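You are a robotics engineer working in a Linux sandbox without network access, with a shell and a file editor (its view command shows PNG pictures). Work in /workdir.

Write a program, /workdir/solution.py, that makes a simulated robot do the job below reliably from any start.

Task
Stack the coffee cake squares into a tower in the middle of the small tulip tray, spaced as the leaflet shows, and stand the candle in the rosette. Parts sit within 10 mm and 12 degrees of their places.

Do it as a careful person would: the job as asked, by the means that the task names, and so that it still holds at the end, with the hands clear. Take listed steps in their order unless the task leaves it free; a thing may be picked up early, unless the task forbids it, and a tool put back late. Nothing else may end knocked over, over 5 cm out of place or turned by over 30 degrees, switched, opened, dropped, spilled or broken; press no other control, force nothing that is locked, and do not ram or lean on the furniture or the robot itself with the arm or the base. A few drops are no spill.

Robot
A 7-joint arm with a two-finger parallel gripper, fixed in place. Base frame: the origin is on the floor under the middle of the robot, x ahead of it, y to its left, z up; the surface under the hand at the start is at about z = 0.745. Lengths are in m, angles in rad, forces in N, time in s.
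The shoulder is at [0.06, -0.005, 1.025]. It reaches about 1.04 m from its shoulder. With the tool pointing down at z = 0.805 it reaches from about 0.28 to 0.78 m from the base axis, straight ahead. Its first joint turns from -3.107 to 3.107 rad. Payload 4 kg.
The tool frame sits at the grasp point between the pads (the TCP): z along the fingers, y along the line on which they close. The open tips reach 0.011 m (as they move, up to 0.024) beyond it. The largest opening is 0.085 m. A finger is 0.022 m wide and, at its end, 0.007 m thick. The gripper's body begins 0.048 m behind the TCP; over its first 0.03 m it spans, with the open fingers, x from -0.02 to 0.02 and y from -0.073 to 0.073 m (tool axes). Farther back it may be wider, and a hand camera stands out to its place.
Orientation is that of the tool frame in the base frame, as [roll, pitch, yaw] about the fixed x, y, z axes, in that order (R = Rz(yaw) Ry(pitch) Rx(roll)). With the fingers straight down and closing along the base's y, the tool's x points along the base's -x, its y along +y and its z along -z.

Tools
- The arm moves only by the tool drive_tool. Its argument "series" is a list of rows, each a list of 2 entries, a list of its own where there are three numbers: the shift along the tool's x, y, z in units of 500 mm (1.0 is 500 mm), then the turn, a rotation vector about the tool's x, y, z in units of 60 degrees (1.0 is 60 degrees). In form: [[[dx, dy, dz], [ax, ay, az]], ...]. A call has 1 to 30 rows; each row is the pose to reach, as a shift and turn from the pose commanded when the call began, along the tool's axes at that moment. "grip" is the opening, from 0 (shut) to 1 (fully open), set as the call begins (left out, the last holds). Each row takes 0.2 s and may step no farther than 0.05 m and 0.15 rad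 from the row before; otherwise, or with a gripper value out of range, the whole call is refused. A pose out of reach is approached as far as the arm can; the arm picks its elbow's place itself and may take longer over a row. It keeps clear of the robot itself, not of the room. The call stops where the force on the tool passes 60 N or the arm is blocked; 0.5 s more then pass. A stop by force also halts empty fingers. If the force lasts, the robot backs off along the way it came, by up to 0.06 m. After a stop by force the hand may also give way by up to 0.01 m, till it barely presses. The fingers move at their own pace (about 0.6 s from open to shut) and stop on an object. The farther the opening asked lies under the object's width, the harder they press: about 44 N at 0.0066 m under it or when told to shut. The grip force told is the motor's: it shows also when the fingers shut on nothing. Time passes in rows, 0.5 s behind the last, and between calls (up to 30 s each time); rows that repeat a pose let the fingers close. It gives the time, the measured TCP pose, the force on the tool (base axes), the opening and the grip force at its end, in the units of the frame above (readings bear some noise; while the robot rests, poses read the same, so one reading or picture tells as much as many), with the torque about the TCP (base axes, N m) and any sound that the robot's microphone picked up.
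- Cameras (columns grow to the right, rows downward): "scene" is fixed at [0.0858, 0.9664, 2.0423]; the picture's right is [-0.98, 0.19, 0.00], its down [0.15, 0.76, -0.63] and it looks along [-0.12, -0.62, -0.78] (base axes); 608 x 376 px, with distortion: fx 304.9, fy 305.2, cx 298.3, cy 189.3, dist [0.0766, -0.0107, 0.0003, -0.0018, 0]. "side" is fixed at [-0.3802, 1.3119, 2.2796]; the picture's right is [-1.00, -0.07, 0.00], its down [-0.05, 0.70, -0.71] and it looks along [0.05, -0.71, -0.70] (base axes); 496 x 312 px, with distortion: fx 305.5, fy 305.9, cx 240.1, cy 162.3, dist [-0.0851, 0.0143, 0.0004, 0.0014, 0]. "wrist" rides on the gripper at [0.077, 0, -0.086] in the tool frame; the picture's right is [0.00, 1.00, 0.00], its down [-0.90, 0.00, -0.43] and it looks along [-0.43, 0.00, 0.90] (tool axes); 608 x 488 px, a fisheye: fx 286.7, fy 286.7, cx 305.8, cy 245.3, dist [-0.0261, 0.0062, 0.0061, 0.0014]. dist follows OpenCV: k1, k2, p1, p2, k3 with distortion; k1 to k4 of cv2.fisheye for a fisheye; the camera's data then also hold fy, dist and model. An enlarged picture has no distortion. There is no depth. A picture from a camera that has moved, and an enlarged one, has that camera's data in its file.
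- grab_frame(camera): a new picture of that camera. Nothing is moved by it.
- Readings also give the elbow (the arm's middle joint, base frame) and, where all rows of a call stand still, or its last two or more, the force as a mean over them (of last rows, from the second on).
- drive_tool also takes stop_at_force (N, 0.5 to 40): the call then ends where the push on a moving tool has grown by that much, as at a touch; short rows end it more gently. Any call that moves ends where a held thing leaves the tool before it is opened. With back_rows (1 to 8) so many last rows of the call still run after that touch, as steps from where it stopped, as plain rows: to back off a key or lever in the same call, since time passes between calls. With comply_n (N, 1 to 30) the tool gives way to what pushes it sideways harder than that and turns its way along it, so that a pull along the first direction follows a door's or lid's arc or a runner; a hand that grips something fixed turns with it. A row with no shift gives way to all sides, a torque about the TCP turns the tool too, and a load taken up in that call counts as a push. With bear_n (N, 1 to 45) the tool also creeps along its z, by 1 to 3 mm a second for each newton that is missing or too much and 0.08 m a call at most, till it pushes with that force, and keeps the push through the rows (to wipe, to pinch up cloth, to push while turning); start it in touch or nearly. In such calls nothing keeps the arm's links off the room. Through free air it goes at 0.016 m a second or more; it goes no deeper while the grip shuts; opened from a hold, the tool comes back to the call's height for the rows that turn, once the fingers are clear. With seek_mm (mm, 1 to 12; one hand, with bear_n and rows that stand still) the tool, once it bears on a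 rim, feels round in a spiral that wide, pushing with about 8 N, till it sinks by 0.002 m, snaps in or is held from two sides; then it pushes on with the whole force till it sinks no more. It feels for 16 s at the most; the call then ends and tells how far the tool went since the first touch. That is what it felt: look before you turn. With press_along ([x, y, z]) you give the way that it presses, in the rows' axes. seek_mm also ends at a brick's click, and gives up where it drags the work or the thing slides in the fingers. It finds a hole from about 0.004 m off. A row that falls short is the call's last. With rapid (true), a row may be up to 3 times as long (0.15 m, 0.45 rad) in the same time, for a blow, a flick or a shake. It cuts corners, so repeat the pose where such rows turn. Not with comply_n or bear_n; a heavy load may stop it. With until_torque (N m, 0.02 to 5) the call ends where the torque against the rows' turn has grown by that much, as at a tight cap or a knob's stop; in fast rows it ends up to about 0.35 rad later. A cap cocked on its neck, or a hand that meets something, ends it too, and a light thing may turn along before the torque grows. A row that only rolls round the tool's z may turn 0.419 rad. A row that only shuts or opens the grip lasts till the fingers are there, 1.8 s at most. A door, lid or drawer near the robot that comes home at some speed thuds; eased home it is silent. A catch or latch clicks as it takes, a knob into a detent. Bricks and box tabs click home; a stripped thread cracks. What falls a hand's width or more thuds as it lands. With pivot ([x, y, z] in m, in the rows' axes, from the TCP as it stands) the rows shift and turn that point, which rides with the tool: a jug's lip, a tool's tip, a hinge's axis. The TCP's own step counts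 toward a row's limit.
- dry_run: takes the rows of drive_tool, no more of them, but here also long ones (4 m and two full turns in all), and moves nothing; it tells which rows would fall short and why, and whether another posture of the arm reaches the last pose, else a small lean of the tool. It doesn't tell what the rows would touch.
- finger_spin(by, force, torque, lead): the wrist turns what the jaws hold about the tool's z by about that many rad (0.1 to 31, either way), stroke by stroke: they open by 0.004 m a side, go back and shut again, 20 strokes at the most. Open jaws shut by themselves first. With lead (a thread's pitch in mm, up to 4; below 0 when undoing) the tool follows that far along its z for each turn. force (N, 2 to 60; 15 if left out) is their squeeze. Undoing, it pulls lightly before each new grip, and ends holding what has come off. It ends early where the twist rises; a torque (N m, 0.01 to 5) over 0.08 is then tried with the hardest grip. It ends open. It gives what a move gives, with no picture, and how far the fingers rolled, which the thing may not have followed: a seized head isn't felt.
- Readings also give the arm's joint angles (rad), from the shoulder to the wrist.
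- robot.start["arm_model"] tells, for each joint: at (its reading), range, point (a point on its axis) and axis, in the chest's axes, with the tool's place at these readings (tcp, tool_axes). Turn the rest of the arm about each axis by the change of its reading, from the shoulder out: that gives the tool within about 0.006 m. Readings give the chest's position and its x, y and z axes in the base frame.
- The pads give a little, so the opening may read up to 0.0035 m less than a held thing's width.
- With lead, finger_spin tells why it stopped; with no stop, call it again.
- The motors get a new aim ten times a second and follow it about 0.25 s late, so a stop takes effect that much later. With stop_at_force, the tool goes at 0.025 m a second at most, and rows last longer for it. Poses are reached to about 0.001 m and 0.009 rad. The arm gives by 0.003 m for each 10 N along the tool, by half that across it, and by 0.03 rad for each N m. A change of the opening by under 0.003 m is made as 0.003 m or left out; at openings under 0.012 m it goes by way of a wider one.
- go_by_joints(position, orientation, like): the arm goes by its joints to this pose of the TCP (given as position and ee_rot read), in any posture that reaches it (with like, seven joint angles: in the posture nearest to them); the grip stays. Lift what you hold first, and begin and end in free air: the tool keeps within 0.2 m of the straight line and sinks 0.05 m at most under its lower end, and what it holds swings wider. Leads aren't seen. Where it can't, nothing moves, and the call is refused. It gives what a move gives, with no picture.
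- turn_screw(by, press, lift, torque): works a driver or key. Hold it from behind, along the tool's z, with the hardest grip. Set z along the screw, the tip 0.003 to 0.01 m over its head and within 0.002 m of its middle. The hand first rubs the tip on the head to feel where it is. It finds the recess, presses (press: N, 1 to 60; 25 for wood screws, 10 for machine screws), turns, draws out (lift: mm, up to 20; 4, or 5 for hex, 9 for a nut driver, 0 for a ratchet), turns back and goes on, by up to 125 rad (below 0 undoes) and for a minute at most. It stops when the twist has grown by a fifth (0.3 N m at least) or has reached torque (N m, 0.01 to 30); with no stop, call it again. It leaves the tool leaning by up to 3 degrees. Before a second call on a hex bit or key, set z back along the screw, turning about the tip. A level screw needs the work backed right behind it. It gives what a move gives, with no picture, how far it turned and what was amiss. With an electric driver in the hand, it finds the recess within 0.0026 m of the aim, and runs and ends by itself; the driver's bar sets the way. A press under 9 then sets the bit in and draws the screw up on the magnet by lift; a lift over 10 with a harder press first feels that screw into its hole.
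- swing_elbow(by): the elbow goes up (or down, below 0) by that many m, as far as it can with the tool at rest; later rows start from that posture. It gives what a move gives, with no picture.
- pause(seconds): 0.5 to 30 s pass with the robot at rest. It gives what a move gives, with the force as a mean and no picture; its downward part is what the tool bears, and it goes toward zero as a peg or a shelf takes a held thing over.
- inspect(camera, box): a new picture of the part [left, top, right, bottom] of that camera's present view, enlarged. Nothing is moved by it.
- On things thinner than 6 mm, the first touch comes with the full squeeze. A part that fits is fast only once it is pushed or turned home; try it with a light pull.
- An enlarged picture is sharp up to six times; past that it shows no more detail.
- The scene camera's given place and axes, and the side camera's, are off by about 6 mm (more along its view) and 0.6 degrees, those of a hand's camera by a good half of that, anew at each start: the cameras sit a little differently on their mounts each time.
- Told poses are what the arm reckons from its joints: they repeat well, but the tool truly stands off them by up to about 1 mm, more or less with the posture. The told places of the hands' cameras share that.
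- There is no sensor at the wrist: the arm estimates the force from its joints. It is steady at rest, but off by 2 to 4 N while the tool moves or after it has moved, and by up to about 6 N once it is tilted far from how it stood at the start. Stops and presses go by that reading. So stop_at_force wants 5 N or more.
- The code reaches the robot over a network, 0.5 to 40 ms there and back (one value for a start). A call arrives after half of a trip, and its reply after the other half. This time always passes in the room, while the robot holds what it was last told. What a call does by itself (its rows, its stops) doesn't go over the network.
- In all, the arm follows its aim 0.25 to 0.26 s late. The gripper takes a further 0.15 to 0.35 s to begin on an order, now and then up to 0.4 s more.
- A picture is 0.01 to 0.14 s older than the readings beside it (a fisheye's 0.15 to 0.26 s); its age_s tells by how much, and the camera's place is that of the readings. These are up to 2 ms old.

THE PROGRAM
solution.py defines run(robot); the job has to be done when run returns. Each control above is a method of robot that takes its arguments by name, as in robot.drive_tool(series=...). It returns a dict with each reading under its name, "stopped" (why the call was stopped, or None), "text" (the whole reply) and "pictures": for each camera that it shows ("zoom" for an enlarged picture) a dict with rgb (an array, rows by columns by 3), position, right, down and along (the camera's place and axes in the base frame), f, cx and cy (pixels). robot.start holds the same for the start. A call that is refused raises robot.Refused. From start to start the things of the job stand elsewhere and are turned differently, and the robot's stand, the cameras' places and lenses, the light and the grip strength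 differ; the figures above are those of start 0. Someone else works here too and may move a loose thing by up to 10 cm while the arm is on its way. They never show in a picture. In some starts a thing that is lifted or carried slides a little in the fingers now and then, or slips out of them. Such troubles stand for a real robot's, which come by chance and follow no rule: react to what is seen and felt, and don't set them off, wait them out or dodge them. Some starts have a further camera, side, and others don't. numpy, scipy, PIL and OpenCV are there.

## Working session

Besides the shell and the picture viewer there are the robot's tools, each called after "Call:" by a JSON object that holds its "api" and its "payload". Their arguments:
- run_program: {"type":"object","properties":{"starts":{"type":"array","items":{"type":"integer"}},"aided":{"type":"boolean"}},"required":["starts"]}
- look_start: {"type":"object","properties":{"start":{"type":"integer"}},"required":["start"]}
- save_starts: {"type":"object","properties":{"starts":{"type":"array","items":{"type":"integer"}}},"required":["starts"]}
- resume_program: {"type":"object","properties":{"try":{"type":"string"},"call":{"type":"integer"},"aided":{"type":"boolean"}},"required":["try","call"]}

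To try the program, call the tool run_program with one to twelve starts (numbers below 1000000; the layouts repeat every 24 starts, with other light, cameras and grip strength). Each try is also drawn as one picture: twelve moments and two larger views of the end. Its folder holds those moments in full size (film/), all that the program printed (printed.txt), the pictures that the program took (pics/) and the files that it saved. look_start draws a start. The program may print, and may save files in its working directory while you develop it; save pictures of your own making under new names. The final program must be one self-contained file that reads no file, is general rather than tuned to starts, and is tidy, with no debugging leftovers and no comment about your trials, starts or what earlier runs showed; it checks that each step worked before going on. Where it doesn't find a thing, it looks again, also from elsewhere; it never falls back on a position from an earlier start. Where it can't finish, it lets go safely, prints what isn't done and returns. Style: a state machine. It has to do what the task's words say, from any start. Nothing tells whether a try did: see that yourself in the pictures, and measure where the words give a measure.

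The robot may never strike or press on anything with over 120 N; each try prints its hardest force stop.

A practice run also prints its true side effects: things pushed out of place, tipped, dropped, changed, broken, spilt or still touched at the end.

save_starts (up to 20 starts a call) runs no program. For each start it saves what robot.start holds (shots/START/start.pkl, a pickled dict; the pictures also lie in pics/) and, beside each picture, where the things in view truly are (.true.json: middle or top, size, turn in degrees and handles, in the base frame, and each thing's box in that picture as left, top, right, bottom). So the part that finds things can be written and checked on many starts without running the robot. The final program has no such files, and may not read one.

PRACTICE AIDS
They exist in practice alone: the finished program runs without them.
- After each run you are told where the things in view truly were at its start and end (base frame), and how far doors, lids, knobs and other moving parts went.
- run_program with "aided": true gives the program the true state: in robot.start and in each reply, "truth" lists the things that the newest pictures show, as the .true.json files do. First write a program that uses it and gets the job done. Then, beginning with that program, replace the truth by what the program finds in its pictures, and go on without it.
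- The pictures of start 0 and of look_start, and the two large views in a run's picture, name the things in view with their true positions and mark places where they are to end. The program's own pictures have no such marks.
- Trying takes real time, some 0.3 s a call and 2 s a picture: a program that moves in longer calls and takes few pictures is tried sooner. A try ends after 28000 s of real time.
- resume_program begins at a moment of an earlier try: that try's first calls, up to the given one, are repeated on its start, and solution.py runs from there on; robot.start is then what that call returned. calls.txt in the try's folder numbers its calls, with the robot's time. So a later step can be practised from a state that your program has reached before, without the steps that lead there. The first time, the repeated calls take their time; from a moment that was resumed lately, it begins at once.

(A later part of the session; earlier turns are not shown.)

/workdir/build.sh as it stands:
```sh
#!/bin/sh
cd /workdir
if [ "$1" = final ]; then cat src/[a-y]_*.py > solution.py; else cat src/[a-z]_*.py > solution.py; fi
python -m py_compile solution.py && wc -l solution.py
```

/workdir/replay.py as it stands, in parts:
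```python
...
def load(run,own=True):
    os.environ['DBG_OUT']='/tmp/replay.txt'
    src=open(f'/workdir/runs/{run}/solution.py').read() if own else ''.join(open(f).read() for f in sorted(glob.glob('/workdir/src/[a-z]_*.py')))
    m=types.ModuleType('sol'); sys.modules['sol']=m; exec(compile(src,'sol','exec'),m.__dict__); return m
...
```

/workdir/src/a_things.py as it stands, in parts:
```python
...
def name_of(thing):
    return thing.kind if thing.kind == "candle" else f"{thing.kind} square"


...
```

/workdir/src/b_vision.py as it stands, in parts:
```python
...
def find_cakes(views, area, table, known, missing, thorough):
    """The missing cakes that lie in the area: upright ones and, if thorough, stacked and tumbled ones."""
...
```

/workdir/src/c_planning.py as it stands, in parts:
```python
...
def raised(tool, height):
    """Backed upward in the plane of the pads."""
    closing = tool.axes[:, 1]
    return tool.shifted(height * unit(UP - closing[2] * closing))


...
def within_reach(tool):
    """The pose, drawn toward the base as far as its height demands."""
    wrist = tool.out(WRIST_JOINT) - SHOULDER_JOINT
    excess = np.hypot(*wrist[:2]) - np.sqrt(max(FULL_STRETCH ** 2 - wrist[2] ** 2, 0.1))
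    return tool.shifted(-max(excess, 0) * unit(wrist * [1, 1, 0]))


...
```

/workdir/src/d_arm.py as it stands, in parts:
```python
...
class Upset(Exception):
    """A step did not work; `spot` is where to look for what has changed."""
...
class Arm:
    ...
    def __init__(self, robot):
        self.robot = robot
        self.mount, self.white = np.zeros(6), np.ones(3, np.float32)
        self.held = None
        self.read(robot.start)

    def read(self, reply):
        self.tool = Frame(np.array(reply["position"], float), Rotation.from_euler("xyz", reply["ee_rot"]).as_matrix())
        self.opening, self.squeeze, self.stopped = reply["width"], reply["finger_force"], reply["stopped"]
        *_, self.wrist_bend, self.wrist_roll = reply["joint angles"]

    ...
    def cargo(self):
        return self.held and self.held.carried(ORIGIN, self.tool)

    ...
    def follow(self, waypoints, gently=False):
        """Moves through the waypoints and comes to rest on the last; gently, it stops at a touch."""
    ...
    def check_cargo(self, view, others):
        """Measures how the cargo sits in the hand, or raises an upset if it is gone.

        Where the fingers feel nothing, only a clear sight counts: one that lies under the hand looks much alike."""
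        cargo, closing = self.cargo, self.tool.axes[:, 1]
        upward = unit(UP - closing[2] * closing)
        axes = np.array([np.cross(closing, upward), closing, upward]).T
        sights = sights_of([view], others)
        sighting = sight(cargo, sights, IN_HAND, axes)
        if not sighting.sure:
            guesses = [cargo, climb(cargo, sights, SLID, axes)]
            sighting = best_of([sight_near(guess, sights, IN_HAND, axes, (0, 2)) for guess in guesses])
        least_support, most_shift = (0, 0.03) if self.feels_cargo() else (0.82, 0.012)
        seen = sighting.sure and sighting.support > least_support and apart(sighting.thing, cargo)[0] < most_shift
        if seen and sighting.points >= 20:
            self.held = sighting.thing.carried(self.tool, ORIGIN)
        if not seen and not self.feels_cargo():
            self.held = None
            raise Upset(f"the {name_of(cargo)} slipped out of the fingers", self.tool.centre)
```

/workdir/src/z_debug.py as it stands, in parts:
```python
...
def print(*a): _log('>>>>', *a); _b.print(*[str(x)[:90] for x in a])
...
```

```bash
cd /workdir; python3 - <<'EOF'
def sub(p,old,new):
    s=open(p).read(); assert s.count(old)==1,(p,old); open(p,'w').write(s.replace(old,new))
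sub('src/d_arm.py','''            self.held = None
            raise Upset(f"the {name_of(cargo)} slipped out of the fingers", self.tool.centre)
''','''            self.held = None
            self.follow([within_reach(raised(self.tool, 0.04))])
            raise Upset(f"the {name_of(cargo)} slipped out of the fingers", cargo.centre)
''')
sub('src/d_arm.py','''        """Measures how the cargo sits in the hand, or raises an upset if it is gone.
''','''        """Measures how the cargo sits in the hand; if it is gone, lifts the hand clear and raises an upset.
''')
EOF
./build.sh; cat > rdup.py <<'EOF'
from replay import *
import pickle
m=load('045_start2001',own=False)
a=pickle.load(open('/tmp/case2001.pkl','rb'))
print([(k.kind,np.round(k.centre*1e3).tolist()) for k in m.find_cakes(*a)])
EOF
python3 rdup.py
```

```text
1769 solution.py
[]
```

Call:
{"api": "run_program", "payload": {"starts": [3004,2001,2300,2301,2004,2005,3005,2107], "aided": true}}

```text
start 3004: the program ran to its end; ended at 1737 s after 932 calls; force stops 0; side effects: none; picture: runs/046_start3004/film.png
truly, at the start (base frame, m): small tulip tray middle [0.578, -0.061, 0.761], turned -88.0 degrees; chocolate-topped cake square middle [0.655, -0.284, 0.773], turned -88.0 degrees; white-iced cake square middle [0.495, -0.366, 0.773], turned -94.0 degrees; white-iced cake square middle [0.655, 0.164, 0.773], turned -91.0 degrees; white-iced cake square middle [0.495, -0.284, 0.773], turned -83.0 degrees; chocolate-topped cake square middle [0.575, -0.366, 0.773], turned -84.0 degrees; chocolate-topped cake square middle [0.735, -0.284, 0.773], turned -85.0 degrees; white-iced cake square middle [0.495, 0.164, 0.773], turned -91.0 degrees; chocolate-topped cake square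 middle [0.575, 0.246, 0.773], turned -90.0 degrees; chocolate-topped cake square middle [0.655, -0.366, 0.773], turned -88.0 degrees; coffee-iced cake square middle [0.575, 0.164, 0.773], turned -96.0 degrees; coffee-iced cake square middle [0.495, 0.246, 0.773], turned -89.0 degrees; coffee-iced cake square middle [0.735, 0.246, 0.773], turned -93.0 degrees; coffee-iced cake square middle [0.575, -0.284, 0.773], turned -85.0 degrees; rosette cake square middle [0.648, 0.268, 0.78], turned 157.0 degrees; birthday candle middle [0.735, -0.366, 0.798], turned -90.0 degrees
truly, at the end (base frame, m): small tulip tray middle [0.578, -0.061, 0.761], turned -88.0 degrees; chocolate-topped cake square middle [0.643, -0.125, 0.767], turned -88.0 degrees; white-iced cake square middle [0.495, -0.366, 0.773], turned -94.0 degrees; white-iced cake square middle [0.655, 0.164, 0.773], turned -91.0 degrees; white-iced cake square middle [0.495, -0.284, 0.773], turned -83.0 degrees; chocolate-topped cake square middle [0.516, -0.128, 0.767], turned -89.0 degrees; chocolate-topped cake square middle [0.639, 0.004, 0.767], turned -89.0 degrees; white-iced cake square middle [0.495, 0.164, 0.773], turned -91.0 degrees; chocolate-topped cake square middle [0.577, -0.062, 0.767], turned -89.0 degrees; chocolate-topped cake square middle [0.571, 0.246, 0.779], turned 90.0 degrees; coffee-iced cake square middle [0.575, 0.164, 0.773], turned -96.0 degrees; coffee-iced cake square middle [0.495, 0.246, 0.773], turned -89.0 degrees; coffee-iced cake square middle [0.735, 0.246, 0.773], turned -93.0 degrees; coffee-iced cake square middle [0.575, -0.284, 0.773], turned -85.0 degrees; rosette cake square middle [0.648, 0.268, 0.78], turned 157.0 degrees; birthday candle middle [0.735, -0.366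, 0.798], turned -90.0 degrees
 fingers
approach: the chocolate square is not where it was expected
approach: the chocolate square is not where it was expected
approach: the chocolate square is not where it was expected
approach: the chocolate square is not where it was expected
approach: the chocolate square is not where it was expected
approach: the chocolate square is not where it was expected
approach: the chocolate square is not where it was expected
approach: the chocolate square is not where it was expected
approach: the chocolate square is not where it was expected
approach: the chocolate square is not where it was expected
approach: the chocolate square is not where it was expected
approach: the chocolate square is not where it was expected
approach: the chocolate square is not where it was expected
approach: the chocolate square is not where it was expected
approach: the chocolate square is not where it was expected
approach: the chocolate square is not where it was expected
approach: the chocolate square is not where it was expected
approach: the chocolate square is not where it was expected
approach: the chocolate square is not where it was expected
approach: the chocolate square is not where it was expected
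approach: the chocolate square is not where it was expected
approach: the chocolate square is not where it was expected
approach: the chocolate square is not where it was expected
approach: the chocolate square is not where it was expected
approach: the chocolate square is not where it was expected
approach: the chocolate square is not where it was expected
approach: the chocolate square is not where it was expected
approach: the chocolate square is not where it was expected
approach: the chocolate square is not where it was expected
approach: the chocolate square is not where it was expected
approach: the chocolate square is not where it was expected
approach: the chocolate square is not where it was expected
approach: the chocolate square is not where it was expected
approach: the chocolate square is not where it was expected
approach: the chocolate square is not where it was expected
approach: the chocolate square is not where it was expected
approach: the chocolate square is not where it was expected
approach: the chocolate square is not where it was expected
approach: the chocolate square is not where it was expected
approach: the chocolate square is not where it was expected
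Not done: chocolate in layer 1, white in layer 1, white in layer 1, white in layer 1, whit

start 2001: the program ran to its end; ended at 776 s after 558 calls; force stops 0; side effects: none; picture: runs/046_start2001/film.png
truly, at the start (base frame, m): small tulip tray middle [0.596, 0.143, 0.761], turned -92.0 degrees; chocolate-topped cake square middle [0.655, -0.084, 0.773], turned -88.0 degrees; white-iced cake square middle [0.495, -0.194, 0.773], turned 33.0 degrees; white-iced cake square middle [0.655, 0.364, 0.773], turned -91.0 degrees; white-iced cake square middle [0.495, -0.084, 0.773], turned -83.0 degrees; chocolate-topped cake square middle [0.575, -0.166, 0.773], turned -84.0 degrees; chocolate-topped cake square middle [0.735, -0.084, 0.773], turned -85.0 degrees; white-iced cake square middle [0.495, 0.364, 0.773], turned -91.0 degrees; chocolate-topped cake square middle [0.575, 0.446, 0.773], turned -90.0 degrees; chocolate-topped cake square middle [0.655, -0.166, 0.773], turned -88.0 degrees; coffee-iced cake square middle [0.575, 0.364, 0.773], turned -96.0 degrees; coffee-iced cake square middle [0.495, 0.446, 0.773], turned -89.0 degrees; coffee-iced cake square middle [0.735, 0.446, 0.773], turned -93.0 degrees; coffee-iced cake square middle [0.575, -0.084, 0.773], turned -85.0 degrees; rosette cake square middle [0.655, 0.446, 0.78], turned -96.0 degrees; birthday candle middle [0.735, -0.166, 0.798], turned -90.0 degrees
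truly, at the end (base frame, m): small tulip tray middle [0.596, 0.143, 0.761], turned -92.0 degrees; chocolate-topped cake square middle [0.595, 0.142, 0.767], turned 178.0 degrees; white-iced cake square middle [0.592, 0.077, 0.767], turned 88.0 degrees; white-iced cake square middle [0.661, 0.139, 0.767], turned -1.0 degrees; white-iced cake square middle [0.601, 0.208, 0.767], turned -93.0 degrees; chocolate-topped cake square middle [0.661, 0.205, 0.767], turned -92.0 degrees; chocolate-topped cake square middle [0.657, 0.076, 0.767], turned -2.0 degrees; white-iced cake square middle [0.529, 0.143, 0.767], turned -2.0 degrees; chocolate-topped cake square middle [0.529, 0.081, 0.767], turned -92.0 degrees; chocolate-topped cake square middle [0.533, 0.208, 0.767], turned -92.0 degrees; coffee-iced cake square middle [0.627, 0.174, 0.803], turned -92.0 degrees; coffee-iced cake square middle [0.563, 0.11, 0.803], turned -92.0 degrees; coffee-iced cake square middle [0.628, 0.11, 0.803], turned -2.0 degrees; coffee-iced cake square middle [0.564, 0.177, 0.803], turned -92.0 degrees; rosette cake square middle [0.596, 0.142, 0.846], turned -92.0 degrees; birthday candle middle [0.596, 0.142, 0.897], turned 159.0 degrees
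carry: the chocolate square slipped out of the fingers
carry: the chocolate square slipped out of the fingers
carry: the white square slipped out of the fingers
Done: the tower stands and the candle is in the rosette.

start 2300: the program ran to its end; ended at 738 s after 520 calls; force stops 0; side effects: none; picture: runs/046_start2300/film.png
truly, at the start (base frame, m): small tulip tray middle [0.598, -0.065, 0.761], turned -91.0 degrees; chocolate-topped cake square middle [0.655, -0.284, 0.773], turned -88.0 degrees; white-iced cake square middle [0.495, -0.366, 0.773], turned -94.0 degrees; white-iced cake square middle [0.655, 0.164, 0.773], turned -91.0 degrees; white-iced cake square middle [0.495, -0.284, 0.773], turned -83.0 degrees; chocolate-topped cake square middle [0.575, -0.366, 0.773], turned -84.0 degrees; chocolate-topped cake square middle [0.735, -0.284, 0.773], turned -85.0 degrees; white-iced cake square middle [0.495, 0.164, 0.773], turned -91.0 degrees; chocolate-topped cake square middle [0.575, 0.246, 0.773], turned -90.0 degrees; chocolate-topped cake square middle [0.655, -0.366, 0.773], turned -88.0 degrees; coffee-iced cake square middle [0.575, 0.164, 0.773], turned -96.0 degrees; coffee-iced cake square middle [0.495, 0.246, 0.773], turned -89.0 degrees; coffee-iced cake square middle [0.735, 0.246, 0.773], turned -93.0 degrees; coffee-iced cake square middle [0.575, -0.284, 0.773], turned -85.0 degrees; rosette cake square middle [0.655, 0.246, 0.78], turned -96.0 degrees; birthday candle middle [0.735, -0.366, 0.798], turned -90.0 degrees
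truly, at the end (base frame, m): small tulip tray middle [0.598, -0.065, 0.761], turned -91.0 degrees; chocolate-topped cake square middle [0.664, -0.003, 0.767], turned -1.0 degrees; white-iced cake square middle [0.596, -0.131, 0.767], turned -91.0 degrees; white-iced cake square middle [0.666, -0.066, 0.767], turned 89.0 degrees; white-iced cake square middle [0.535, -0.064, 0.767], turned -91.0 degrees; chocolate-topped cake square middle [0.537, 0.001, 0.767], turned -2.0 degrees; chocolate-topped cake square middle [0.661, -0.131, 0.767], turned -91.0 degrees; white-iced cake square middle [0.6, 0.0, 0.767], turned -91.0 degrees; chocolate-topped cake square middle [0.597, -0.065, 0.767], turned -91.0 degrees; chocolate-topped cake square middle [0.533, -0.128, 0.767], turned -91.0 degrees; coffee-iced cake square middle [0.565, -0.033, 0.803], turned -92.0 degrees; coffee-iced cake square middle [0.565, -0.095, 0.803], turned 89.0 degrees; coffee-iced cake square middle [0.628, -0.1, 0.803], turned -90.0 degrees; coffee-iced cake square middle [0.63, -0.034, 0.803], turned -91.0 degrees; rosette cake square middle [0.596, -0.064, 0.846], turned -91.0 degrees; birthday candle middle [0.598, -0.063, 0.897], turned 86.0 degrees
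approach: the coffee square nearby is not where it was expected
approach: the coffee square nearby is not where it was expected
approach: the coffee square is not where it was expected
Done: the tower stands and the candle is in the rosette.

start 2301: the program ran to its end; ended at 769 s after 549 calls; force stops 0; side effects: none; picture: runs/046_start2301/film.png
truly, at the start (base frame, m): small tulip tray middle [0.58, -0.017, 0.761], turned -90.0 degrees; chocolate-topped cake square middle [0.655, -0.234, 0.773], turned -88.0 degrees; white-iced cake square middle [0.495, -0.316, 0.773], turned -94.0 degrees; white-iced cake square middle [0.655, 0.214, 0.773], turned -91.0 degrees; white-iced cake square middle [0.495, -0.234, 0.773], turned -83.0 degrees; chocolate-topped cake square middle [0.575, -0.316, 0.773], turned -84.0 degrees; chocolate-topped cake square middle [0.735, -0.234, 0.773], turned -85.0 degrees; white-iced cake square middle [0.495, 0.214, 0.773], turned -91.0 degrees; chocolate-topped cake square middle [0.575, 0.296, 0.773], turned -90.0 degrees; chocolate-topped cake square middle [0.655, -0.316, 0.773], turned -88.0 degrees; coffee-iced cake square middle [0.575, 0.214, 0.773], turned -96.0 degrees; coffee-iced cake square middle [0.495, 0.296, 0.773], turned -89.0 degrees; coffee-iced cake square middle [0.735, 0.296, 0.773], turned -93.0 degrees; coffee-iced cake square middle [0.575, -0.234, 0.773], turned -85.0 degrees; rosette cake square middle [0.655, 0.296, 0.78], turned -96.0 degrees; birthday candle middle [0.735, -0.316, 0.798], turned -90.0 degrees
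truly, at the end (base frame, m): small tulip tray middle [0.58, -0.017, 0.761], turned -90.0 degrees; chocolate-topped cake square middle [0.515, -0.081, 0.767], turned -1.0 degrees; white-iced cake square middle [0.579, 0.049, 0.767], turned -90.0 degrees; white-iced cake square middle [0.514, -0.016, 0.767], turned 90.0 degrees; white-iced cake square middle [0.645, -0.016, 0.767], turned -90.0 degrees; chocolate-topped cake square middle [0.643, -0.081, 0.767], turned 0.0 degrees; chocolate-topped cake square middle [0.514, 0.047, 0.767], turned 180.0 degrees; white-iced cake square middle [0.579, -0.083, 0.767], turned -90.0 degrees; chocolate-topped cake square middle [0.579, -0.017, 0.767], turned -91.0 degrees; chocolate-topped cake square middle [0.643, 0.047, 0.767], turned 90.0 degrees; coffee-iced cake square middle [0.61, -0.05, 0.803], turned -90.0 degrees; coffee-iced cake square middle [0.547, -0.049, 0.803], turned -90.0 degrees; coffee-iced cake square middle [0.548, 0.017, 0.803], turned -90.0 degrees; coffee-iced cake square middle [0.612, 0.014, 0.803], turned 90.0 degrees; rosette cake square middle [0.578, -0.017, 0.846], turned -90.0 degrees; birthday candle middle [0.577, -0.017, 0.897], turned 100.0 degrees
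approach: the chocolate square nearby is not where it was expected
grip: the chocolate square slipped out of the fingers
approach: the coffee square nearby is not where it was expected
approach: the coffee square is not where it was expected
Done: the tower stands and the candle is in the rosette.

start 2004: the program ran to its end; ended at 806 s after 577 calls; force stops 0; side effects: none; picture: runs/046_start2004/film.png
truly, at the start (base frame, m): small tulip tray middle [0.595, -0.063, 0.761], turned -89.0 degrees; chocolate-topped cake square middle [0.646, -0.286, 0.773], turned -88.0 degrees; white-iced cake square middle [0.489, -0.4, 0.773], turned 162.0 degrees; white-iced cake square middle [0.655, 0.164, 0.773], turned -91.0 degrees; white-iced cake square middle [0.486, -0.287, 0.773], turned -83.0 degrees; chocolate-topped cake square middle [0.566, -0.368, 0.773], turned -84.0 degrees; chocolate-topped cake square middle [0.726, -0.285, 0.773], turned -85.0 degrees; white-iced cake square middle [0.495, 0.164, 0.773], turned -91.0 degrees; chocolate-topped cake square middle [0.571, 0.256, 0.773], turned -73.0 degrees; chocolate-topped cake square middle [0.646, -0.368, 0.773], turned -87.0 degrees; coffee-iced cake square middle [0.593, 0.153, 0.773], turned -90.0 degrees; coffee-iced cake square middle [0.495, 0.246, 0.773], turned -89.0 degrees; coffee-iced cake square middle [0.735, 0.246, 0.773], turned -93.0 degrees; coffee-iced cake square middle [0.566, -0.286, 0.773], turned -84.0 degrees; rosette cake square middle [0.655, 0.246, 0.78], turned -96.0 degrees; birthday candle middle [0.726, -0.367, 0.798], turned -90.0 degrees
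truly, at the end (base frame, m): small tulip tray middle [0.595, -0.063, 0.761], turned -89.0 degrees; chocolate-topped cake square middle [0.66, -0.126, 0.767], turned -89.0 degrees; white-iced cake square middle [0.662, -0.06, 0.767], turned 91.0 degrees; white-iced cake square middle [0.595, -0.13, 0.767], turned -89.0 degrees; white-iced cake square middle [0.53, -0.065, 0.767], turned 90.0 degrees; chocolate-topped cake square middle [0.532, -0.129, 0.767], turned -89.0 degrees; chocolate-topped cake square middle [0.528, -0.001, 0.767], turned -179.0 degrees; white-iced cake square middle [0.593, 0.002, 0.767], turned -89.0 degrees; chocolate-topped cake square middle [0.595, -0.064, 0.767], turned -89.0 degrees; chocolate-topped cake square middle [0.657, 0.002, 0.767], turned -88.0 degrees; coffee-iced cake square middle [0.627, -0.03, 0.803], turned 91.0 degrees; coffee-iced cake square middle [0.626, -0.094, 0.803], turned -89.0 degrees; coffee-iced cake square middle [0.561, -0.033, 0.803], turned 1.0 degrees; coffee-iced cake square middle [0.564, -0.096, 0.803], turned -89.0 degrees; rosette cake square middle [0.595, -0.063, 0.846], turned -89.0 degrees; birthday candle middle [0.597, -0.066, 0.896], turned 29.0 degrees
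carry: the white square slipped out of the fingers
carry: the white square slipped out of the fingers
carry: the coffee square slipped out of the fingers
Done: the tower stands and the candle is in the rosette.

start 2005: the program ran to its end; ended at 779 s after 566 calls; force stops 0; side effects: none; picture: runs/046_start2005/film.png
truly, at the start (base frame, m): small tulip tray middle [0.58, -0.06, 0.761], turned -90.0 degrees; chocolate-topped cake square middle [0.655, -0.284, 0.773], turned -88.0 degrees; white-iced cake square middle [0.495, -0.366, 0.773], turned -94.0 degrees; white-iced cake square middle [0.655, 0.164, 0.773], turned -91.0 degrees; white-iced cake square middle [0.495, -0.284, 0.773], turned -83.0 degrees; chocolate-topped cake square middle [0.575, -0.366, 0.773], turned -84.0 degrees; chocolate-topped cake square middle [0.735, -0.284, 0.773], turned -85.0 degrees; white-iced cake square middle [0.495, 0.164, 0.773], turned -91.0 degrees; chocolate-topped cake square middle [0.575, 0.246, 0.773], turned -90.0 degrees; chocolate-topped cake square middle [0.655, -0.366, 0.773], turned -88.0 degrees; coffee-iced cake square middle [0.575, 0.164, 0.773], turned -96.0 degrees; coffee-iced cake square middle [0.495, 0.246, 0.773], turned -89.0 degrees; coffee-iced cake square middle [0.735, 0.246, 0.773], turned -93.0 degrees; coffee-iced cake square middle [0.575, -0.284, 0.773], turned -85.0 degrees; rosette cake square middle [0.646, 0.271, 0.78], turned -136.0 degrees; candle board middle [0.615, -0.325, 0.759], turned -90.0 degrees
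truly, at the end (base frame, m): small tulip tray middle [0.58, -0.06, 0.761], turned -90.0 degrees; chocolate-topped cake square middle [0.644, -0.124, 0.767], turned -90.0 degrees; white-iced cake square middle [0.645, -0.058, 0.767], turned -180.0 degrees; white-iced cake square middle [0.578, -0.126, 0.767], turned -90.0 degrees; white-iced cake square middle [0.515, -0.061, 0.767], turned -90.0 degrees; chocolate-topped cake square middle [0.516, -0.125, 0.767], turned -90.0 degrees; chocolate-topped cake square middle [0.514, 0.004, 0.767], turned -180.0 degrees; white-iced cake square middle [0.579, 0.007, 0.767], turned -90.0 degrees; chocolate-topped cake square middle [0.579, -0.059, 0.767], turned -90.0 degrees; chocolate-topped cake square middle [0.644, 0.005, 0.767], turned -89.0 degrees; coffee-iced cake square middle [0.611, -0.092, 0.803], turned -90.0 degrees; coffee-iced cake square middle [0.547, -0.092, 0.803], turned -91.0 degrees; coffee-iced cake square middle [0.546, -0.029, 0.803], turned -1.0 degrees; coffee-iced cake square middle [0.612, -0.027, 0.803], turned -179.0 degrees; rosette cake square middle [0.578, -0.06, 0.846], turned 180.0 degrees; birthday candle middle [0.578, -0.061, 0.897], turned 122.0 degrees
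carry: the chocolate square slipped out of the fingers
carry: the white square slipped out of the fingers
carry: the coffee square slipped out of the fingers
Done: the tower stands and the candle is in the rosette.

start 3005: the program ran to its end; ended at 1771 s after 946 calls; force stops 0; side effects: none; picture: runs/046_start3005/film.png
truly, at the start (base frame, m): small tulip tray middle [0.581, -0.06, 0.761], turned -93.0 degrees; chocolate-topped cake square middle [0.653, -0.296, 0.773], turned -92.0 degrees; white-iced cake square middle [0.488, -0.367, 0.773], turned -97.0 degrees; white-iced cake square middle [0.655, 0.164, 0.773], turned -91.0 degrees; white-iced cake square middle [0.493, -0.285, 0.773], turned -87.0 degrees; chocolate-topped cake square middle [0.568, -0.372, 0.773], turned -88.0 degrees; chocolate-topped cake square middle [0.733, -0.301, 0.773], turned -89.0 degrees; white-iced cake square middle [0.495, 0.164, 0.773], turned -92.0 degrees; chocolate-topped cake square middle [0.579, 0.23, 0.773], turned 88.0 degrees; chocolate-topped cake square middle [0.648, -0.378, 0.773], turned -91.0 degrees; coffee-iced cake square middle [0.575, 0.164, 0.773], turned -96.0 degrees; coffee-iced cake square middle [0.495, 0.246, 0.773], turned -89.0 degrees; coffee-iced cake square middle [0.735, 0.246, 0.773], turned -93.0 degrees; coffee-iced cake square middle [0.573, -0.291, 0.773], turned -88.0 degrees; rosette cake square middle [0.655, 0.246, 0.78], turned -96.0 degrees; birthday candle middle [0.727, -0.383, 0.798], turned -94.0 degrees
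truly, at the end (base frame, m): small tulip tray middle [0.581, -0.06, 0.761], turned -93.0 degrees; chocolate-topped cake square middle [0.58, -0.06, 0.767], turned -93.0 degrees; white-iced cake square middle [0.488, -0.367, 0.773], turned -97.0 degrees; white-iced cake square middle [0.572, 0.003, 0.773], turned -113.0 degrees; white-iced cake square middle [0.493, -0.285, 0.773], turned -87.0 degrees; chocolate-topped cake square middle [0.52, 0.009, 0.767], turned 178.0 degrees; chocolate-topped cake square middle [0.642, -0.127, 0.767], turned -93.0 degrees; white-iced cake square middle [0.495, 0.164, 0.773], turned -92.0 degrees; chocolate-topped cake square middle [0.514, -0.12, 0.767], turned -3.0 degrees; chocolate-topped cake square middle [0.649, 0.001, 0.767], turned -93.0 degrees; coffee-iced cake square middle [0.575, 0.164, 0.773], turned -96.0 degrees; coffee-iced cake square middle [0.495, 0.246, 0.773], turned -89.0 degrees; coffee-iced cake square middle [0.735, 0.246, 0.773], turned -93.0 degrees; coffee-iced cake square middle [0.573, -0.291, 0.773], turned -88.0 degrees; rosette cake square middle [0.655, 0.246, 0.78], turned -96.0 degrees; birthday candle middle [0.727, -0.383, 0.798], turned -94.0 degrees
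carry: the chocolate square slipped out of the fingers
carry: the chocolate square slipped out of the fingers
carry: the white square slipped out of the fingers
approach: the white square is not where it was expected
approach: the white square is not where it was expected
approach: the white square is not where it was expected
approach: the white square is not where it was expected
approach: the white square is not where it was expected
approach: the white square is not where it was expected
approach: the white square is not where it was expected
approach: the white square is not where it was expected
approach: the white square is not where it was expected
approach: the white square is not where it was expected
approach: the white square is not where it was expected
approach: the white square is not where it was expected
approach: the white square is not where it was expected
approach: the white square is not where it was expected
approach: the white square is not where it was expected
approach: the white square is not where it was expected
approach: the white square is not where it was expected
approach: the white square is not where it was expected
approach: the white square is not where it was expected
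approach: the white square is not where it was expected
approach: the white square is not where it was expected
approach: the white square is not where it was expected
approach: the white square is not where it was expected
approach: the white square is not where it was expected
approach: the white square is not where it was expected
approach: the white square is not where it was expected
approach: the white square is not where it was expected
approach: the white square is not where it was expected
approach: the white square is not where it was expected
approach: the white square is not where it was expected
approach: the white square is not where it was expected
approach: the white square is not where it was expected
approach: the white square is not where it was expected
approach: the white square is not where it was expected
approach: the white square is not where it was expected
approach: the white square is not where it was expected
approach: the white square is not where it was expected
approach: the white square is not where it was expected
Not done: white in layer 1, white in layer 1, white in layer 1, white in layer 1, coffee i

start 2107: the program ran to its end; ended at 713 s after 515 calls; force stops 0; side effects: none; picture: runs/046_start2107/film.png
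truly, at the start (base frame, m): small tulip tray middle [0.59, -0.063, 0.761], turned -89.0 degrees; chocolate-topped cake square middle [0.655, -0.284, 0.773], turned -88.0 degrees; white-iced cake square middle [0.495, -0.366, 0.773], turned -94.0 degrees; white-iced cake square middle [0.655, 0.164, 0.773], turned -91.0 degrees; white-iced cake square middle [0.495, -0.284, 0.773], turned -83.0 degrees; chocolate-topped cake square middle [0.575, -0.366, 0.773], turned -84.0 degrees; chocolate-topped cake square middle [0.735, -0.284, 0.773], turned -85.0 degrees; white-iced cake square middle [0.495, 0.164, 0.773], turned -91.0 degrees; chocolate-topped cake square middle [0.575, 0.246, 0.773], turned -90.0 degrees; chocolate-topped cake square middle [0.655, -0.366, 0.773], turned -88.0 degrees; coffee-iced cake square middle [0.575, 0.164, 0.773], turned -96.0 degrees; coffee-iced cake square middle [0.495, 0.246, 0.773], turned -89.0 degrees; coffee-iced cake square middle [0.735, 0.246, 0.773], turned -93.0 degrees; coffee-iced cake square middle [0.575, -0.284, 0.773], turned -85.0 degrees; rosette cake square middle [0.655, 0.246, 0.78], turned -96.0 degrees; birthday candle middle [0.735, -0.366, 0.798], turned -90.0 degrees
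truly, at the end (base frame, m): small tulip tray middle [0.59, -0.063, 0.761], turned -89.0 degrees; chocolate-topped cake square middle [0.654, -0.126, 0.767], turned -89.0 degrees; white-iced cake square middle [0.655, -0.061, 0.767], turned -179.0 degrees; white-iced cake square middle [0.589, -0.129, 0.767], turned -89.0 degrees; white-iced cake square middle [0.525, -0.064, 0.767], turned 1.0 degrees; chocolate-topped cake square middle [0.526, -0.128, 0.767], turned -89.0 degrees; chocolate-topped cake square middle [0.524, 0.001, 0.767], turned -180.0 degrees; white-iced cake square middle [0.589, 0.003, 0.767], turned -90.0 degrees; chocolate-topped cake square middle [0.589, -0.063, 0.767], turned -89.0 degrees; chocolate-topped cake square middle [0.653, 0.001, 0.767], turned -89.0 degrees; coffee-iced cake square middle [0.621, -0.095, 0.803], turned -89.0 degrees; coffee-iced cake square middle [0.558, -0.095, 0.803], turned -89.0 degrees; coffee-iced cake square middle [0.556, -0.03, 0.803], turned 1.0 degrees; coffee-iced cake square middle [0.622, -0.031, 0.803], turned -179.0 degrees; rosette cake square middle [0.589, -0.063, 0.846], turned -89.0 degrees; birthday candle middle [0.59, -0.066, 0.896], turned 172.0 degrees
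approach: the rosette square nearby is not where it was expected
carry: the candle slipped out of the fingers
Done: the tower stands and the candle is in the rosette.
```

```bash
cd /workdir; for r in 3004 3005; do echo "=== $r"; n=$(grep -n "approach: the" runs/046_start$r/out.txt | head -1 | cut -d: -f1); sed -n "$((n-22)),$((n+14))p" runs/046_start$r/out.txt | cut -c1-180; grep -E "MOVE|last evidence" runs/046_start$r/out.txt | tail -76 | head -36 | cut -c1-175; done; grep -B6 -A8 "rosette square nearby" runs/046_start2107/out.txt | cut -c1-170
```

```text
=== 3004
     fingers True 0.0448 2.2
[185 268s] carry
[187 275s] lower
     held choco [576 247 838] y-8 t87 err [3.3 0.7 0.7] y-8 (true tilt 90) in hand [ 1.  -0.8 20.4] c0.96 s1.00 n24 0.0448 1.6
     held choco [574 247 783] y-3 t92 err [ 3.5  0.7 -0. ] y-3 (true tilt 94) in hand [ 0.9 -0.9 22.6] c0.95 s0.73 n29 0.0448 1.9
[192 280s] release
     fingers True 0.0529 0.1
[198 286s] check
[198 286s] search [574.3 247.2 745. ]
      white [494 163 771] y-1 t0 err [-0.6 -0.8 -1.7] y-0 (true tilt 0)
      coffe [494 246 770] y1 t0 err [-1.2  0.4 -3.3] y0 (true tilt 0)
      coffe [737 246 771] y-3 t0 err [ 1.6 -0.1 -1.6] y-0 (true tilt 0)
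      coffe [575 164 772] y-7 t0 err [-0.1 -0.4 -1.3] y-1 (true tilt 0)
      roset [649 268 771] y-25 t0 err [ 0.7 -0.  -2. ] y-2 (true tilt 0)
      white [656 163 771] y-1 t0 err [ 0.7 -0.6 -1.6] y-0 (true tilt 0)
      choco [573 247 778] y0 t90 err [ 1.6  0.5 -0.9] y0 (true tilt 90)
   missing {}
MOVE 4 4 ('choco [573 247 778] y0 t90 err [ 1.6  0.5 -0.9] y0 (true tilt 90)', 'grasp', [3.15, 0.0, -0.7], 0.062, 'drop', [-1.54, -0.0, 0.87], np.float64(2.15))
[207 304s] approach
     seen choco [571 246 779] y0 t90 err [ 0.4 -0.  -0.4] y0 (true tilt 90) c0.80 s0.93 n48
     seen choco [571 246 779] y0 t90 err [ 0.1  0.1 -0.1] y0 (true tilt 90) c0.57 s0.93 n36
     last evidence c0.16 s0.94 n32
>>>> approach: the chocolate square is not where it was expected
[214 316s] search [571.1 246.1 745. ]
      choco [573 247 779] y0 t90 err [ 1.9  0.5 -0.4] y0 (true tilt 90)
      coffe [575 164 772] y-6 t0 err [ 0.5 -0.4 -0.7] y-0 (true tilt 0)
      white [656 163 772] y-1 t0 err [ 0.7 -0.7 -1. ] y0 (true tilt 0)
      coffe [736 246 772] y-3 t0 err [ 1.5 -0.1 -1.2] y-0 (true tilt 0)
      white [495 163 772] y-1 t0 err [-0.3 -0.6 -1. ] y-0 (true tilt 0)
      roset [649 268 772] y-25 t0 err [ 0.8 -0.2 -1.1] y-2 (true tilt 0)
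      coffe [494 246 771] y1 t0 err [-0.9  0.2 -2.5] y0 (true tilt 0)
   missing {}
MOVE 4 4 ('choco [573 247 779] y0 t90 err [ 1.9  0.5 -0.4] y0 (true tilt 90)', 'grasp', [3.14, 0.0, -0.7], 0.062, 'drop', [-1.54, -0.0, 0.87], np.float64(2.84))
[224 334s] approach
     seen choco [571 246 779] y0 t90 err [ 0.3 -0.1 -0.2] y0 (true tilt 90) c0.78 s0.93 n47
     seen choco [571 246 779] y1 t90 err [ 0.1 -0.   0.1] y1 (true tilt 90) c0.58 s0.95 n36
     seen choco [560 246 777] y9 t90 err [-11.2  -0.1  -1.7] y9 (true tilt 90) c0.26 s0.83 n30
MOVE 4 4 ('choco [573 247 778] y0 t90 err [ 1.7  0.6 -1.2] y0 (true tilt 90)', 'grasp', [3.14, 0.0, -0.7], 0.062, 'drop', [-1.54, 0.0, 0.87], np.float64(3.54))
     last evidence c0.00 s0.88 n32
MOVE 4 4 ('choco [573 247 778] y-0 t90 err [ 1.7  0.5 -0.7] y-0 (true tilt 90)', 'grasp', [3.14, -0.0, -0.7], 0.062, 'drop', [-1.54, 0.0, 0.87], np.float64(4.24))
     last evidence c0.18 s0.93 n30
MOVE 4 4 ('choco [573 247 778] y-0 t90 err [ 1.6  0.5 -1.2] y-0 (true tilt 90)', 'grasp', [3.14, 0.0, -0.7], 0.062, 'drop', [-1.54, 0.0, 0.87], np.float64(4.94))
     last evidence c0.00 s0.90 n31
MOVE 4 4 ('choco [573 247 778] y-0 t90 err [ 1.7  0.6 -0.9] y-0 (true tilt 90)', 'grasp', [3.14, -0.0, -0.7], 0.062, 'drop', [-1.54, 0.0, 0.87], np.float64(5.64))
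     last evidence c0.13 s0.93 n30
MOVE 4 4 ('choco [573 246 778] y0 t90 err [ 1.9  0.4 -1. ] y0 (true tilt 90)', 'grasp', [3.15, -0.0, -0.7], 0.062, 'drop', [-1.54, -0.0, 0.87], np.float64(6.35))
     last evidence c0.05 s0.93 n30
MOVE 4 4 ('choco [573 247 778] y-0 t90 err [ 1.8  0.5 -1. ] y-0 (true tilt 90)', 'grasp', [3.14, -0.0, -0.7], 0.062, 'drop', [-1.54, 0.0, 0.87], np.float64(7.04))
     last evidence c0.12 s0.90 n31
MOVE 4 4 ('choco [573 247 778] y-0 t90 err [ 1.7  0.6 -0.8] y-0 (true tilt 90)', 'grasp', [3.13, -0.0, -0.7], 0.062, 'drop', [-1.54, -0.0, 0.87], np.float64(7.74))
     last evidence c0.22 s0.94 n31
MOVE 4 4 ('choco [573 246 778] y-0 t90 err [ 1.6  0.4 -0.6] y-0 (true tilt 90)', 'grasp', [3.14, -0.0, -0.7], 0.062, 'drop', [-1.54, -0.0, 0.87], np.float64(8.44))
     last evidence c0.06 s0.93 n30
MOVE 4 4 ('choco [573 247 778] y-0 t90 err [ 1.7  0.5 -1.1] y-0 (true tilt 90)', 'grasp', [3.14, 0.0, -0.7], 0.062, 'drop', [-1.54, -0.0, 0.87], np.float64(9.14))
     last evidence c0.09 s0.93 n32
MOVE 4 4 ('choco [573 246 778] y-0 t90 err [ 1.7  0.5 -1.1] y-0 (true tilt 90)', 'grasp', [3.14, -0.0, -0.7], 0.062, 'drop', [-1.54, -0.0, 0.87], np.float64(9.84))
     last evidence c0.18 s0.91 n32
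MOVE 4 4 ('choco [573 247 779] y0 t90 err [ 1.6  0.5 -0.5] y0 (true tilt 90)', 'grasp', [3.14, -0.0, -0.7], 0.062, 'drop', [-1.54, -0.0, 0.87], np.float64(10.54))
     last evidence c0.11 s0.90 n31
MOVE 4 4 ('choco [573 246 778] y-0 t90 err [ 1.7  0.5 -0.8] y-0 (true tilt 90)', 'grasp', [3.14, 0.0, -0.7], 0.062, 'drop', [-1.54, 0.0, 0.87], np.float64(11.24))
     last evidence c0.18 s0.93 n30
MOVE 4 4 ('choco [572 246 778] y0 t90 err [ 1.5  0.4 -1.2] y0 (true tilt 90)', 'grasp', [3.14, -0.0, -0.7], 0.062, 'drop', [-1.54, 0.0, 0.87], np.float64(11.95))
     last evidence c0.09 s0.90 n30
MOVE 4 4 ('choco [573 246 778] y-0 t90 err [ 1.8  0.5 -1.1] y-0 (true tilt 90)', 'grasp', [3.14, -0.0, -0.7], 0.062, 'drop', [-1.54, -0.0, 0.87], np.float64(12.64))
     last evidence c0.23 s0.90 n30
MOVE 4 4 ('choco [573 246 778] y-0 t90 err [ 1.8  0.4 -1.3] y-0 (true tilt 90)', 'grasp', [3.14, 0.0, -0.7], 0.062, 'drop', [-1.54, 0.0, 0.87], np.float64(13.34))
     last evidence c0.03 s0.78 n32
MOVE 4 4 ('choco [573 246 779] y-0 t90 err [ 1.9  0.3 -0.3] y-0 (true tilt 90)', 'grasp', [3.14, -0.0, -0.7], 0.062, 'drop', [-1.54, 0.0, 0.87], np.float64(14.04))
     last evidence c0.04 s0.87 n30
MOVE 4 4 ('choco [573 247 778] y-0 t90 err [ 1.8  0.6 -0.8] y-0 (true tilt 90)', 'grasp', [3.14, -0.0, -0.7], 0.062, 'drop', [-1.54, 0.0, 0.87], np.float64(14.74))
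     last evidence c0.18 s0.93 n30
MOVE 4 4 ('choco [573 246 778] y-0 t90 err [ 1.6  0.3 -1. ] y-0 (true tilt 90)', 'grasp', [3.14, 0.0, -0.7], 0.062, 'drop', [-1.54, -0.0, 0.87], np.float64(15.44))
     last evidence c0.06 s0.94 n31
=== 3005
[239 350s] carry
FAULT drop at [0.5851, 0.0059, 0.8569]
     !! call 240 drive_tool the held thing left the tool [] 0.044 0.1 [0.7, -0.3, 0.4]
     fingers True 0.044 0.0
     last evidence c0.27 s0.51 n43
>>>> carry: the white square slipped out of the fingers
[245 366s] search [584.9   5.9 745. ]
   tray tray [581 -60 745] y-3 t0 err [-0.1  0.1  0.5] y0 (true tilt 0)
      coffe [575 165 774] y-6 t0 err [-0.3  1.   0.8] y0 (true tilt 0)
      white [495 165 773] y-1 t0 err [-0.3  0.7  0.3] y1 (true tilt 0)
      choco [ 642 -127  766] y-3 t0 err [ 0.4  0.2 -0.9] y0 (true tilt 0)
      choco [650   2 767] y-3 t0 err [ 0.7  0.9 -0.4] y0 (true tilt 0)
      choco [520   8 766] y-3 t0 err [ 0.1  0.2 -1.1] y-0 (true tilt 0)
      choco [ 514 -121  766] y-2 t0 err [-0.3 -0.9 -1. ] y1 (true tilt 0)
      choco [580 -60 766] y-3 t0 err [ 0.3 -0.  -0.9] y0 (true tilt 0)
      white [574   3 773] y-31 t90 err [ 1.9 -0.3  0.2] y-8 (true tilt 90)
   missing {}
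MOVE 5 5 ('white [574   3 773] y-31 t90 err [ 1.9 -0.3  0.2] y-8 (true tilt 90)', 'grasp', [2.74, -0.0, -0.7], 0.062, 'drop', [-1.62, -0.0, 0.87], np.float64(2.58))
[255 386s] approach
     seen white [572   3 774] y26 t90 err [-0.1  0.1  0.8] y-41 (true tilt 90) c0.89 s0.95 n42
     seen white [572   3 774] y41 t90 err [0.  0.4 1.1] y-26 (true tilt 90) c0.69 s0.85 n42
     last evidence c0.12 s1.00 n33
>>>> approach: the white square is not where it was expected
[262 398s] search [572.    3.4 745. ]
   tray tray [581 -60 745] y-3 t0 err [-0.2 -0.   0.5] y0 (true tilt 0)
      white [574   3 773] y-29 t90 err [ 1.8 -0.3 -0.1] y-6 (true tilt 90)
      coffe [575 165 773] y-6 t0 err [-0.3  1.2 -0. ] y-0 (true tilt 0)
      white [494 165 773] y-1 t0 err [-0.7  0.8 -0.1] y1 (true tilt 0)
      choco [650   2 766] y-3 t0 err [ 0.7  0.9 -1.1] y0 (true tilt 0)
      choco [580 -60 765] y-3 t0 err [ 0.1 -0.2 -1.6] y0 (true tilt 0)
      choco [ 642 -127  765] y-3 t0 err [ 0.4 -0.  -1.6] y-0 (true tilt 0)
      choco [ 513 -121  765] y-3 t0 err [-0.6 -1.1 -1.5] y0 (true tilt 0)
      choco [520   9 766] y-3 t0 err [-0.3  0.2 -1.3] y-1 (true tilt 0)
   missing {}
MOVE 5 5 ('white [574   3 773] y-29 t90 err [ 1.8 -0.3 -0.1] y-6 (true tilt 90)', 'grasp', [2.75, -0.0, -0.7], 0.062, 'drop', [-1.62, -0.0, 0.87], np.float64(3.2))
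[274 427s] approach
     seen white [572   3 774] y15 t90 err [0.2 0.2 1.2] y38 (true tilt 90) c0.92 s0.95 n42
MOVE 5 5 ('white [574   3 773] y-31 t90 err [ 1.9 -0.3  0.2] y-8 (true tilt 90)', 'grasp', [2.74, -0.0, -0.7], 0.062, 'drop', [-1.62, -0.0, 0.87], np.float64(2.58))
     last evidence c0.12 s1.00 n33
MOVE 5 5 ('white [574   3 773] y-29 t90 err [ 1.8 -0.3 -0.1] y-6 (true tilt 90)', 'grasp', [2.75, -0.0, -0.7], 0.062, 'drop', [-1.62, -0.0, 0.87], np.float64(3.2))
     last evidence c0.13 s1.00 n33
MOVE 5 5 ('white [574   3 773] y-32 t90 err [ 1.9 -0.3  0.1] y-9 (true tilt 90)', 'grasp', [2.75, -0.0, -0.7], 0.062, 'drop', [-1.62, -0.0, 0.87], np.float64(3.91))
     last evidence c0.14 s0.97 n33
MOVE 5 5 ('white [574   3 773] y-36 t90 err [ 1.7 -0.2  0.4] y-13 (true tilt 90)', 'grasp', [2.75, -0.0, -0.7], 0.062, 'drop', [-1.62, -0.0, 0.87], np.float64(4.62))
     last evidence c0.18 s1.00 n33
MOVE 5 5 ('white [574   3 773] y-34 t90 err [ 2.  -0.3 -0. ] y-11 (true tilt 90)', 'grasp', [2.74, -0.0, -0.7], 0.062, 'drop', [-1.62, -0.0, 0.87], np.float64(5.3))
     last evidence c0.19 s1.00 n33
MOVE 5 5 ('white [574   3 773] y-30 t90 err [ 2.1 -0.3 -0.2] y-7 (true tilt 90)', 'grasp', [2.75, -0.0, -0.7], 0.062, 'drop', [-1.62, -0.0, 0.87], np.float64(6.0))
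     last evidence c0.10 s0.94 n33
MOVE 5 5 ('white [574   3 773] y-33 t90 err [ 1.8 -0.3  0.2] y-10 (true tilt 90)', 'grasp', [2.74, -0.0, -0.7], 0.062, 'drop', [-1.62, -0.0, 0.87], np.float64(6.71))
     last evidence c0.24 s1.00 n33
MOVE 5 5 ('white [574   3 773] y-30 t90 err [ 1.8 -0.2 -0.1] y-7 (true tilt 90)', 'grasp', [2.75, -0.0, -0.7], 0.062, 'drop', [-1.62, -0.0, 0.87], np.float64(7.4))
     last evidence c0.19 s1.00 n33
MOVE 5 5 ('white [574   3 773] y-32 t90 err [ 1.9 -0.2 -0.1] y-9 (true tilt 90)', 'grasp', [2.75, -0.0, -0.7], 0.062, 'drop', [-1.62, -0.0, 0.87], np.float64(8.1))
     last evidence c0.04 s0.94 n33
MOVE 5 5 ('white [574   3 773] y-34 t90 err [ 1.9 -0.3 -0. ] y-11 (true tilt 90)', 'grasp', [2.75, -0.0, -0.7], 0.062, 'drop', [-1.62, -0.0, 0.87], np.float64(8.79))
     last evidence c0.15 s1.00 n33
MOVE 5 5 ('white [574   3 772] y-27 t90 err [ 1.8 -0.2 -0.7] y-4 (true tilt 90)', 'grasp', [2.75, -0.0, -0.7], 0.062, 'drop', [-1.62, -0.0, 0.87], np.float64(9.5))
     last evidence c0.09 s0.97 n33
MOVE 5 5 ('white [574   3 773] y-29 t90 err [ 1.8 -0.3 -0. ] y-6 (true tilt 90)', 'grasp', [2.75, -0.0, -0.7], 0.062, 'drop', [-1.62, -0.0, 0.87], np.float64(10.2))
     last evidence c0.10 s1.00 n33
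MOVE 5 5 ('white [574   3 773] y-28 t90 err [ 2.  -0.1  0.2] y-5 (true tilt 90)', 'grasp', [2.75, -0.0, -0.7], 0.062, 'drop', [-1.62, -0.0, 0.87], np.float64(10.89))
     last evidence c0.15 s0.94 n33
MOVE 5 5 ('white [574   3 773] y-30 t90 err [ 1.9 -0.1 -0.2] y-7 (true tilt 90)', 'grasp', [2.75, -0.0, -0.7], 0.062, 'drop', [-1.62, -0.0, 0.87], np.float64(11.6))
     last evidence c0.08 s1.00 n33
MOVE 5 5 ('white [574   3 773] y-33 t90 err [ 1.9 -0.3  0.2] y-10 (true tilt 90)', 'grasp', [2.74, -0.0, -0.7], 0.062, 'drop', [-1.62, -0.0, 0.87], np.float64(12.29))
     last evidence c0.10 s1.00 n33
MOVE 5 5 ('white [574   3 773] y-30 t90 err [ 1.9 -0.1  0.4] y-7 (true tilt 90)', 'grasp', [2.75, -0.0, -0.7], 0.062, 'drop', [-1.62, -0.0, 0.87], np.float64(13.02))
     last evidence c0.24 s1.00 n33
MOVE 5 5 ('white [574   3 773] y-32 t90 err [ 1.9 -0.3 -0.1] y-9 (true tilt 90)', 'grasp', [2.74, -0.0, -0.7], 0.062, 'drop', [-1.62, -0.0, 0.87], np.float64(13.69))
     last evidence c0.14 s1.00 n33
MOVE 5 5 ('white [574   3 773] y-32 t90 err [ 1.9 -0.3 -0.1] y-9 (true tilt 90)', 'grasp', [2.75, -0.0, -0.7], 0.062, 'drop', [-1.62, -0.0, 0.87], np.float64(14.39))
     last evidence c0.13 s1.00 n33
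     tray c0.00 s1.00 n84 [-0.3 -1.1  0.1]
     seen coffe [622 -32 804] y1 t0 err [-0.4 -0.9  1.1] y-0 (true tilt 0) c0.88 s0.98 n56 misfit 0.13
MOVE 12 12 ('coffe [735 246 771] y-3 t0 err [ 0.5 -0.2 -1.6] y-0 (true tilt 0)', 'grasp', [-0.05, 0.0, 0.2], 0.062, 'drop', [-1.56, -0.0, 0.2], np.float64(0.54))
[363 467s] approach
     seen coffe [735 246 773] y-3 t0 err [-0.1  0.  -0.3] y-0 (true tilt 0) c0.76 s1.00 n56
     last evidence c0.00 s0.24 n46
>>>> approach: the rosette square nearby is not where it was expected
[366 472s] search [655.  246.3 745. ]
      coffe [735 246 772] y-3 t0 err [ 0.3 -0.4 -1.2] y-0 (true tilt 0)
      roset [571 201 771] y-5 t0 err [-1.4 -0.  -2.2] y0 (true tilt 0)
   missing {}
MOVE 12 12 ('coffe [735 246 772] y-3 t0 err [ 0.3 -0.4 -1.2] y-0 (true tilt 0)', 'grasp', [3.09, -0.0, -0.2], 0.062, 'drop', [-1.56, 0.0, -0.2], np.float64(0.59))
[375 490s] approach
     seen coffe [734 246 772] y-3 t1 err [-1.3  0.2 -0.7] y-0 (true tilt 0) c0.95 s0.96 n56
     seen coffe [734 246 773] y-3 t1 err [-1.2 -0.1  0. ] y-0 (true tilt 0) c0.96 s0.93 n56
```

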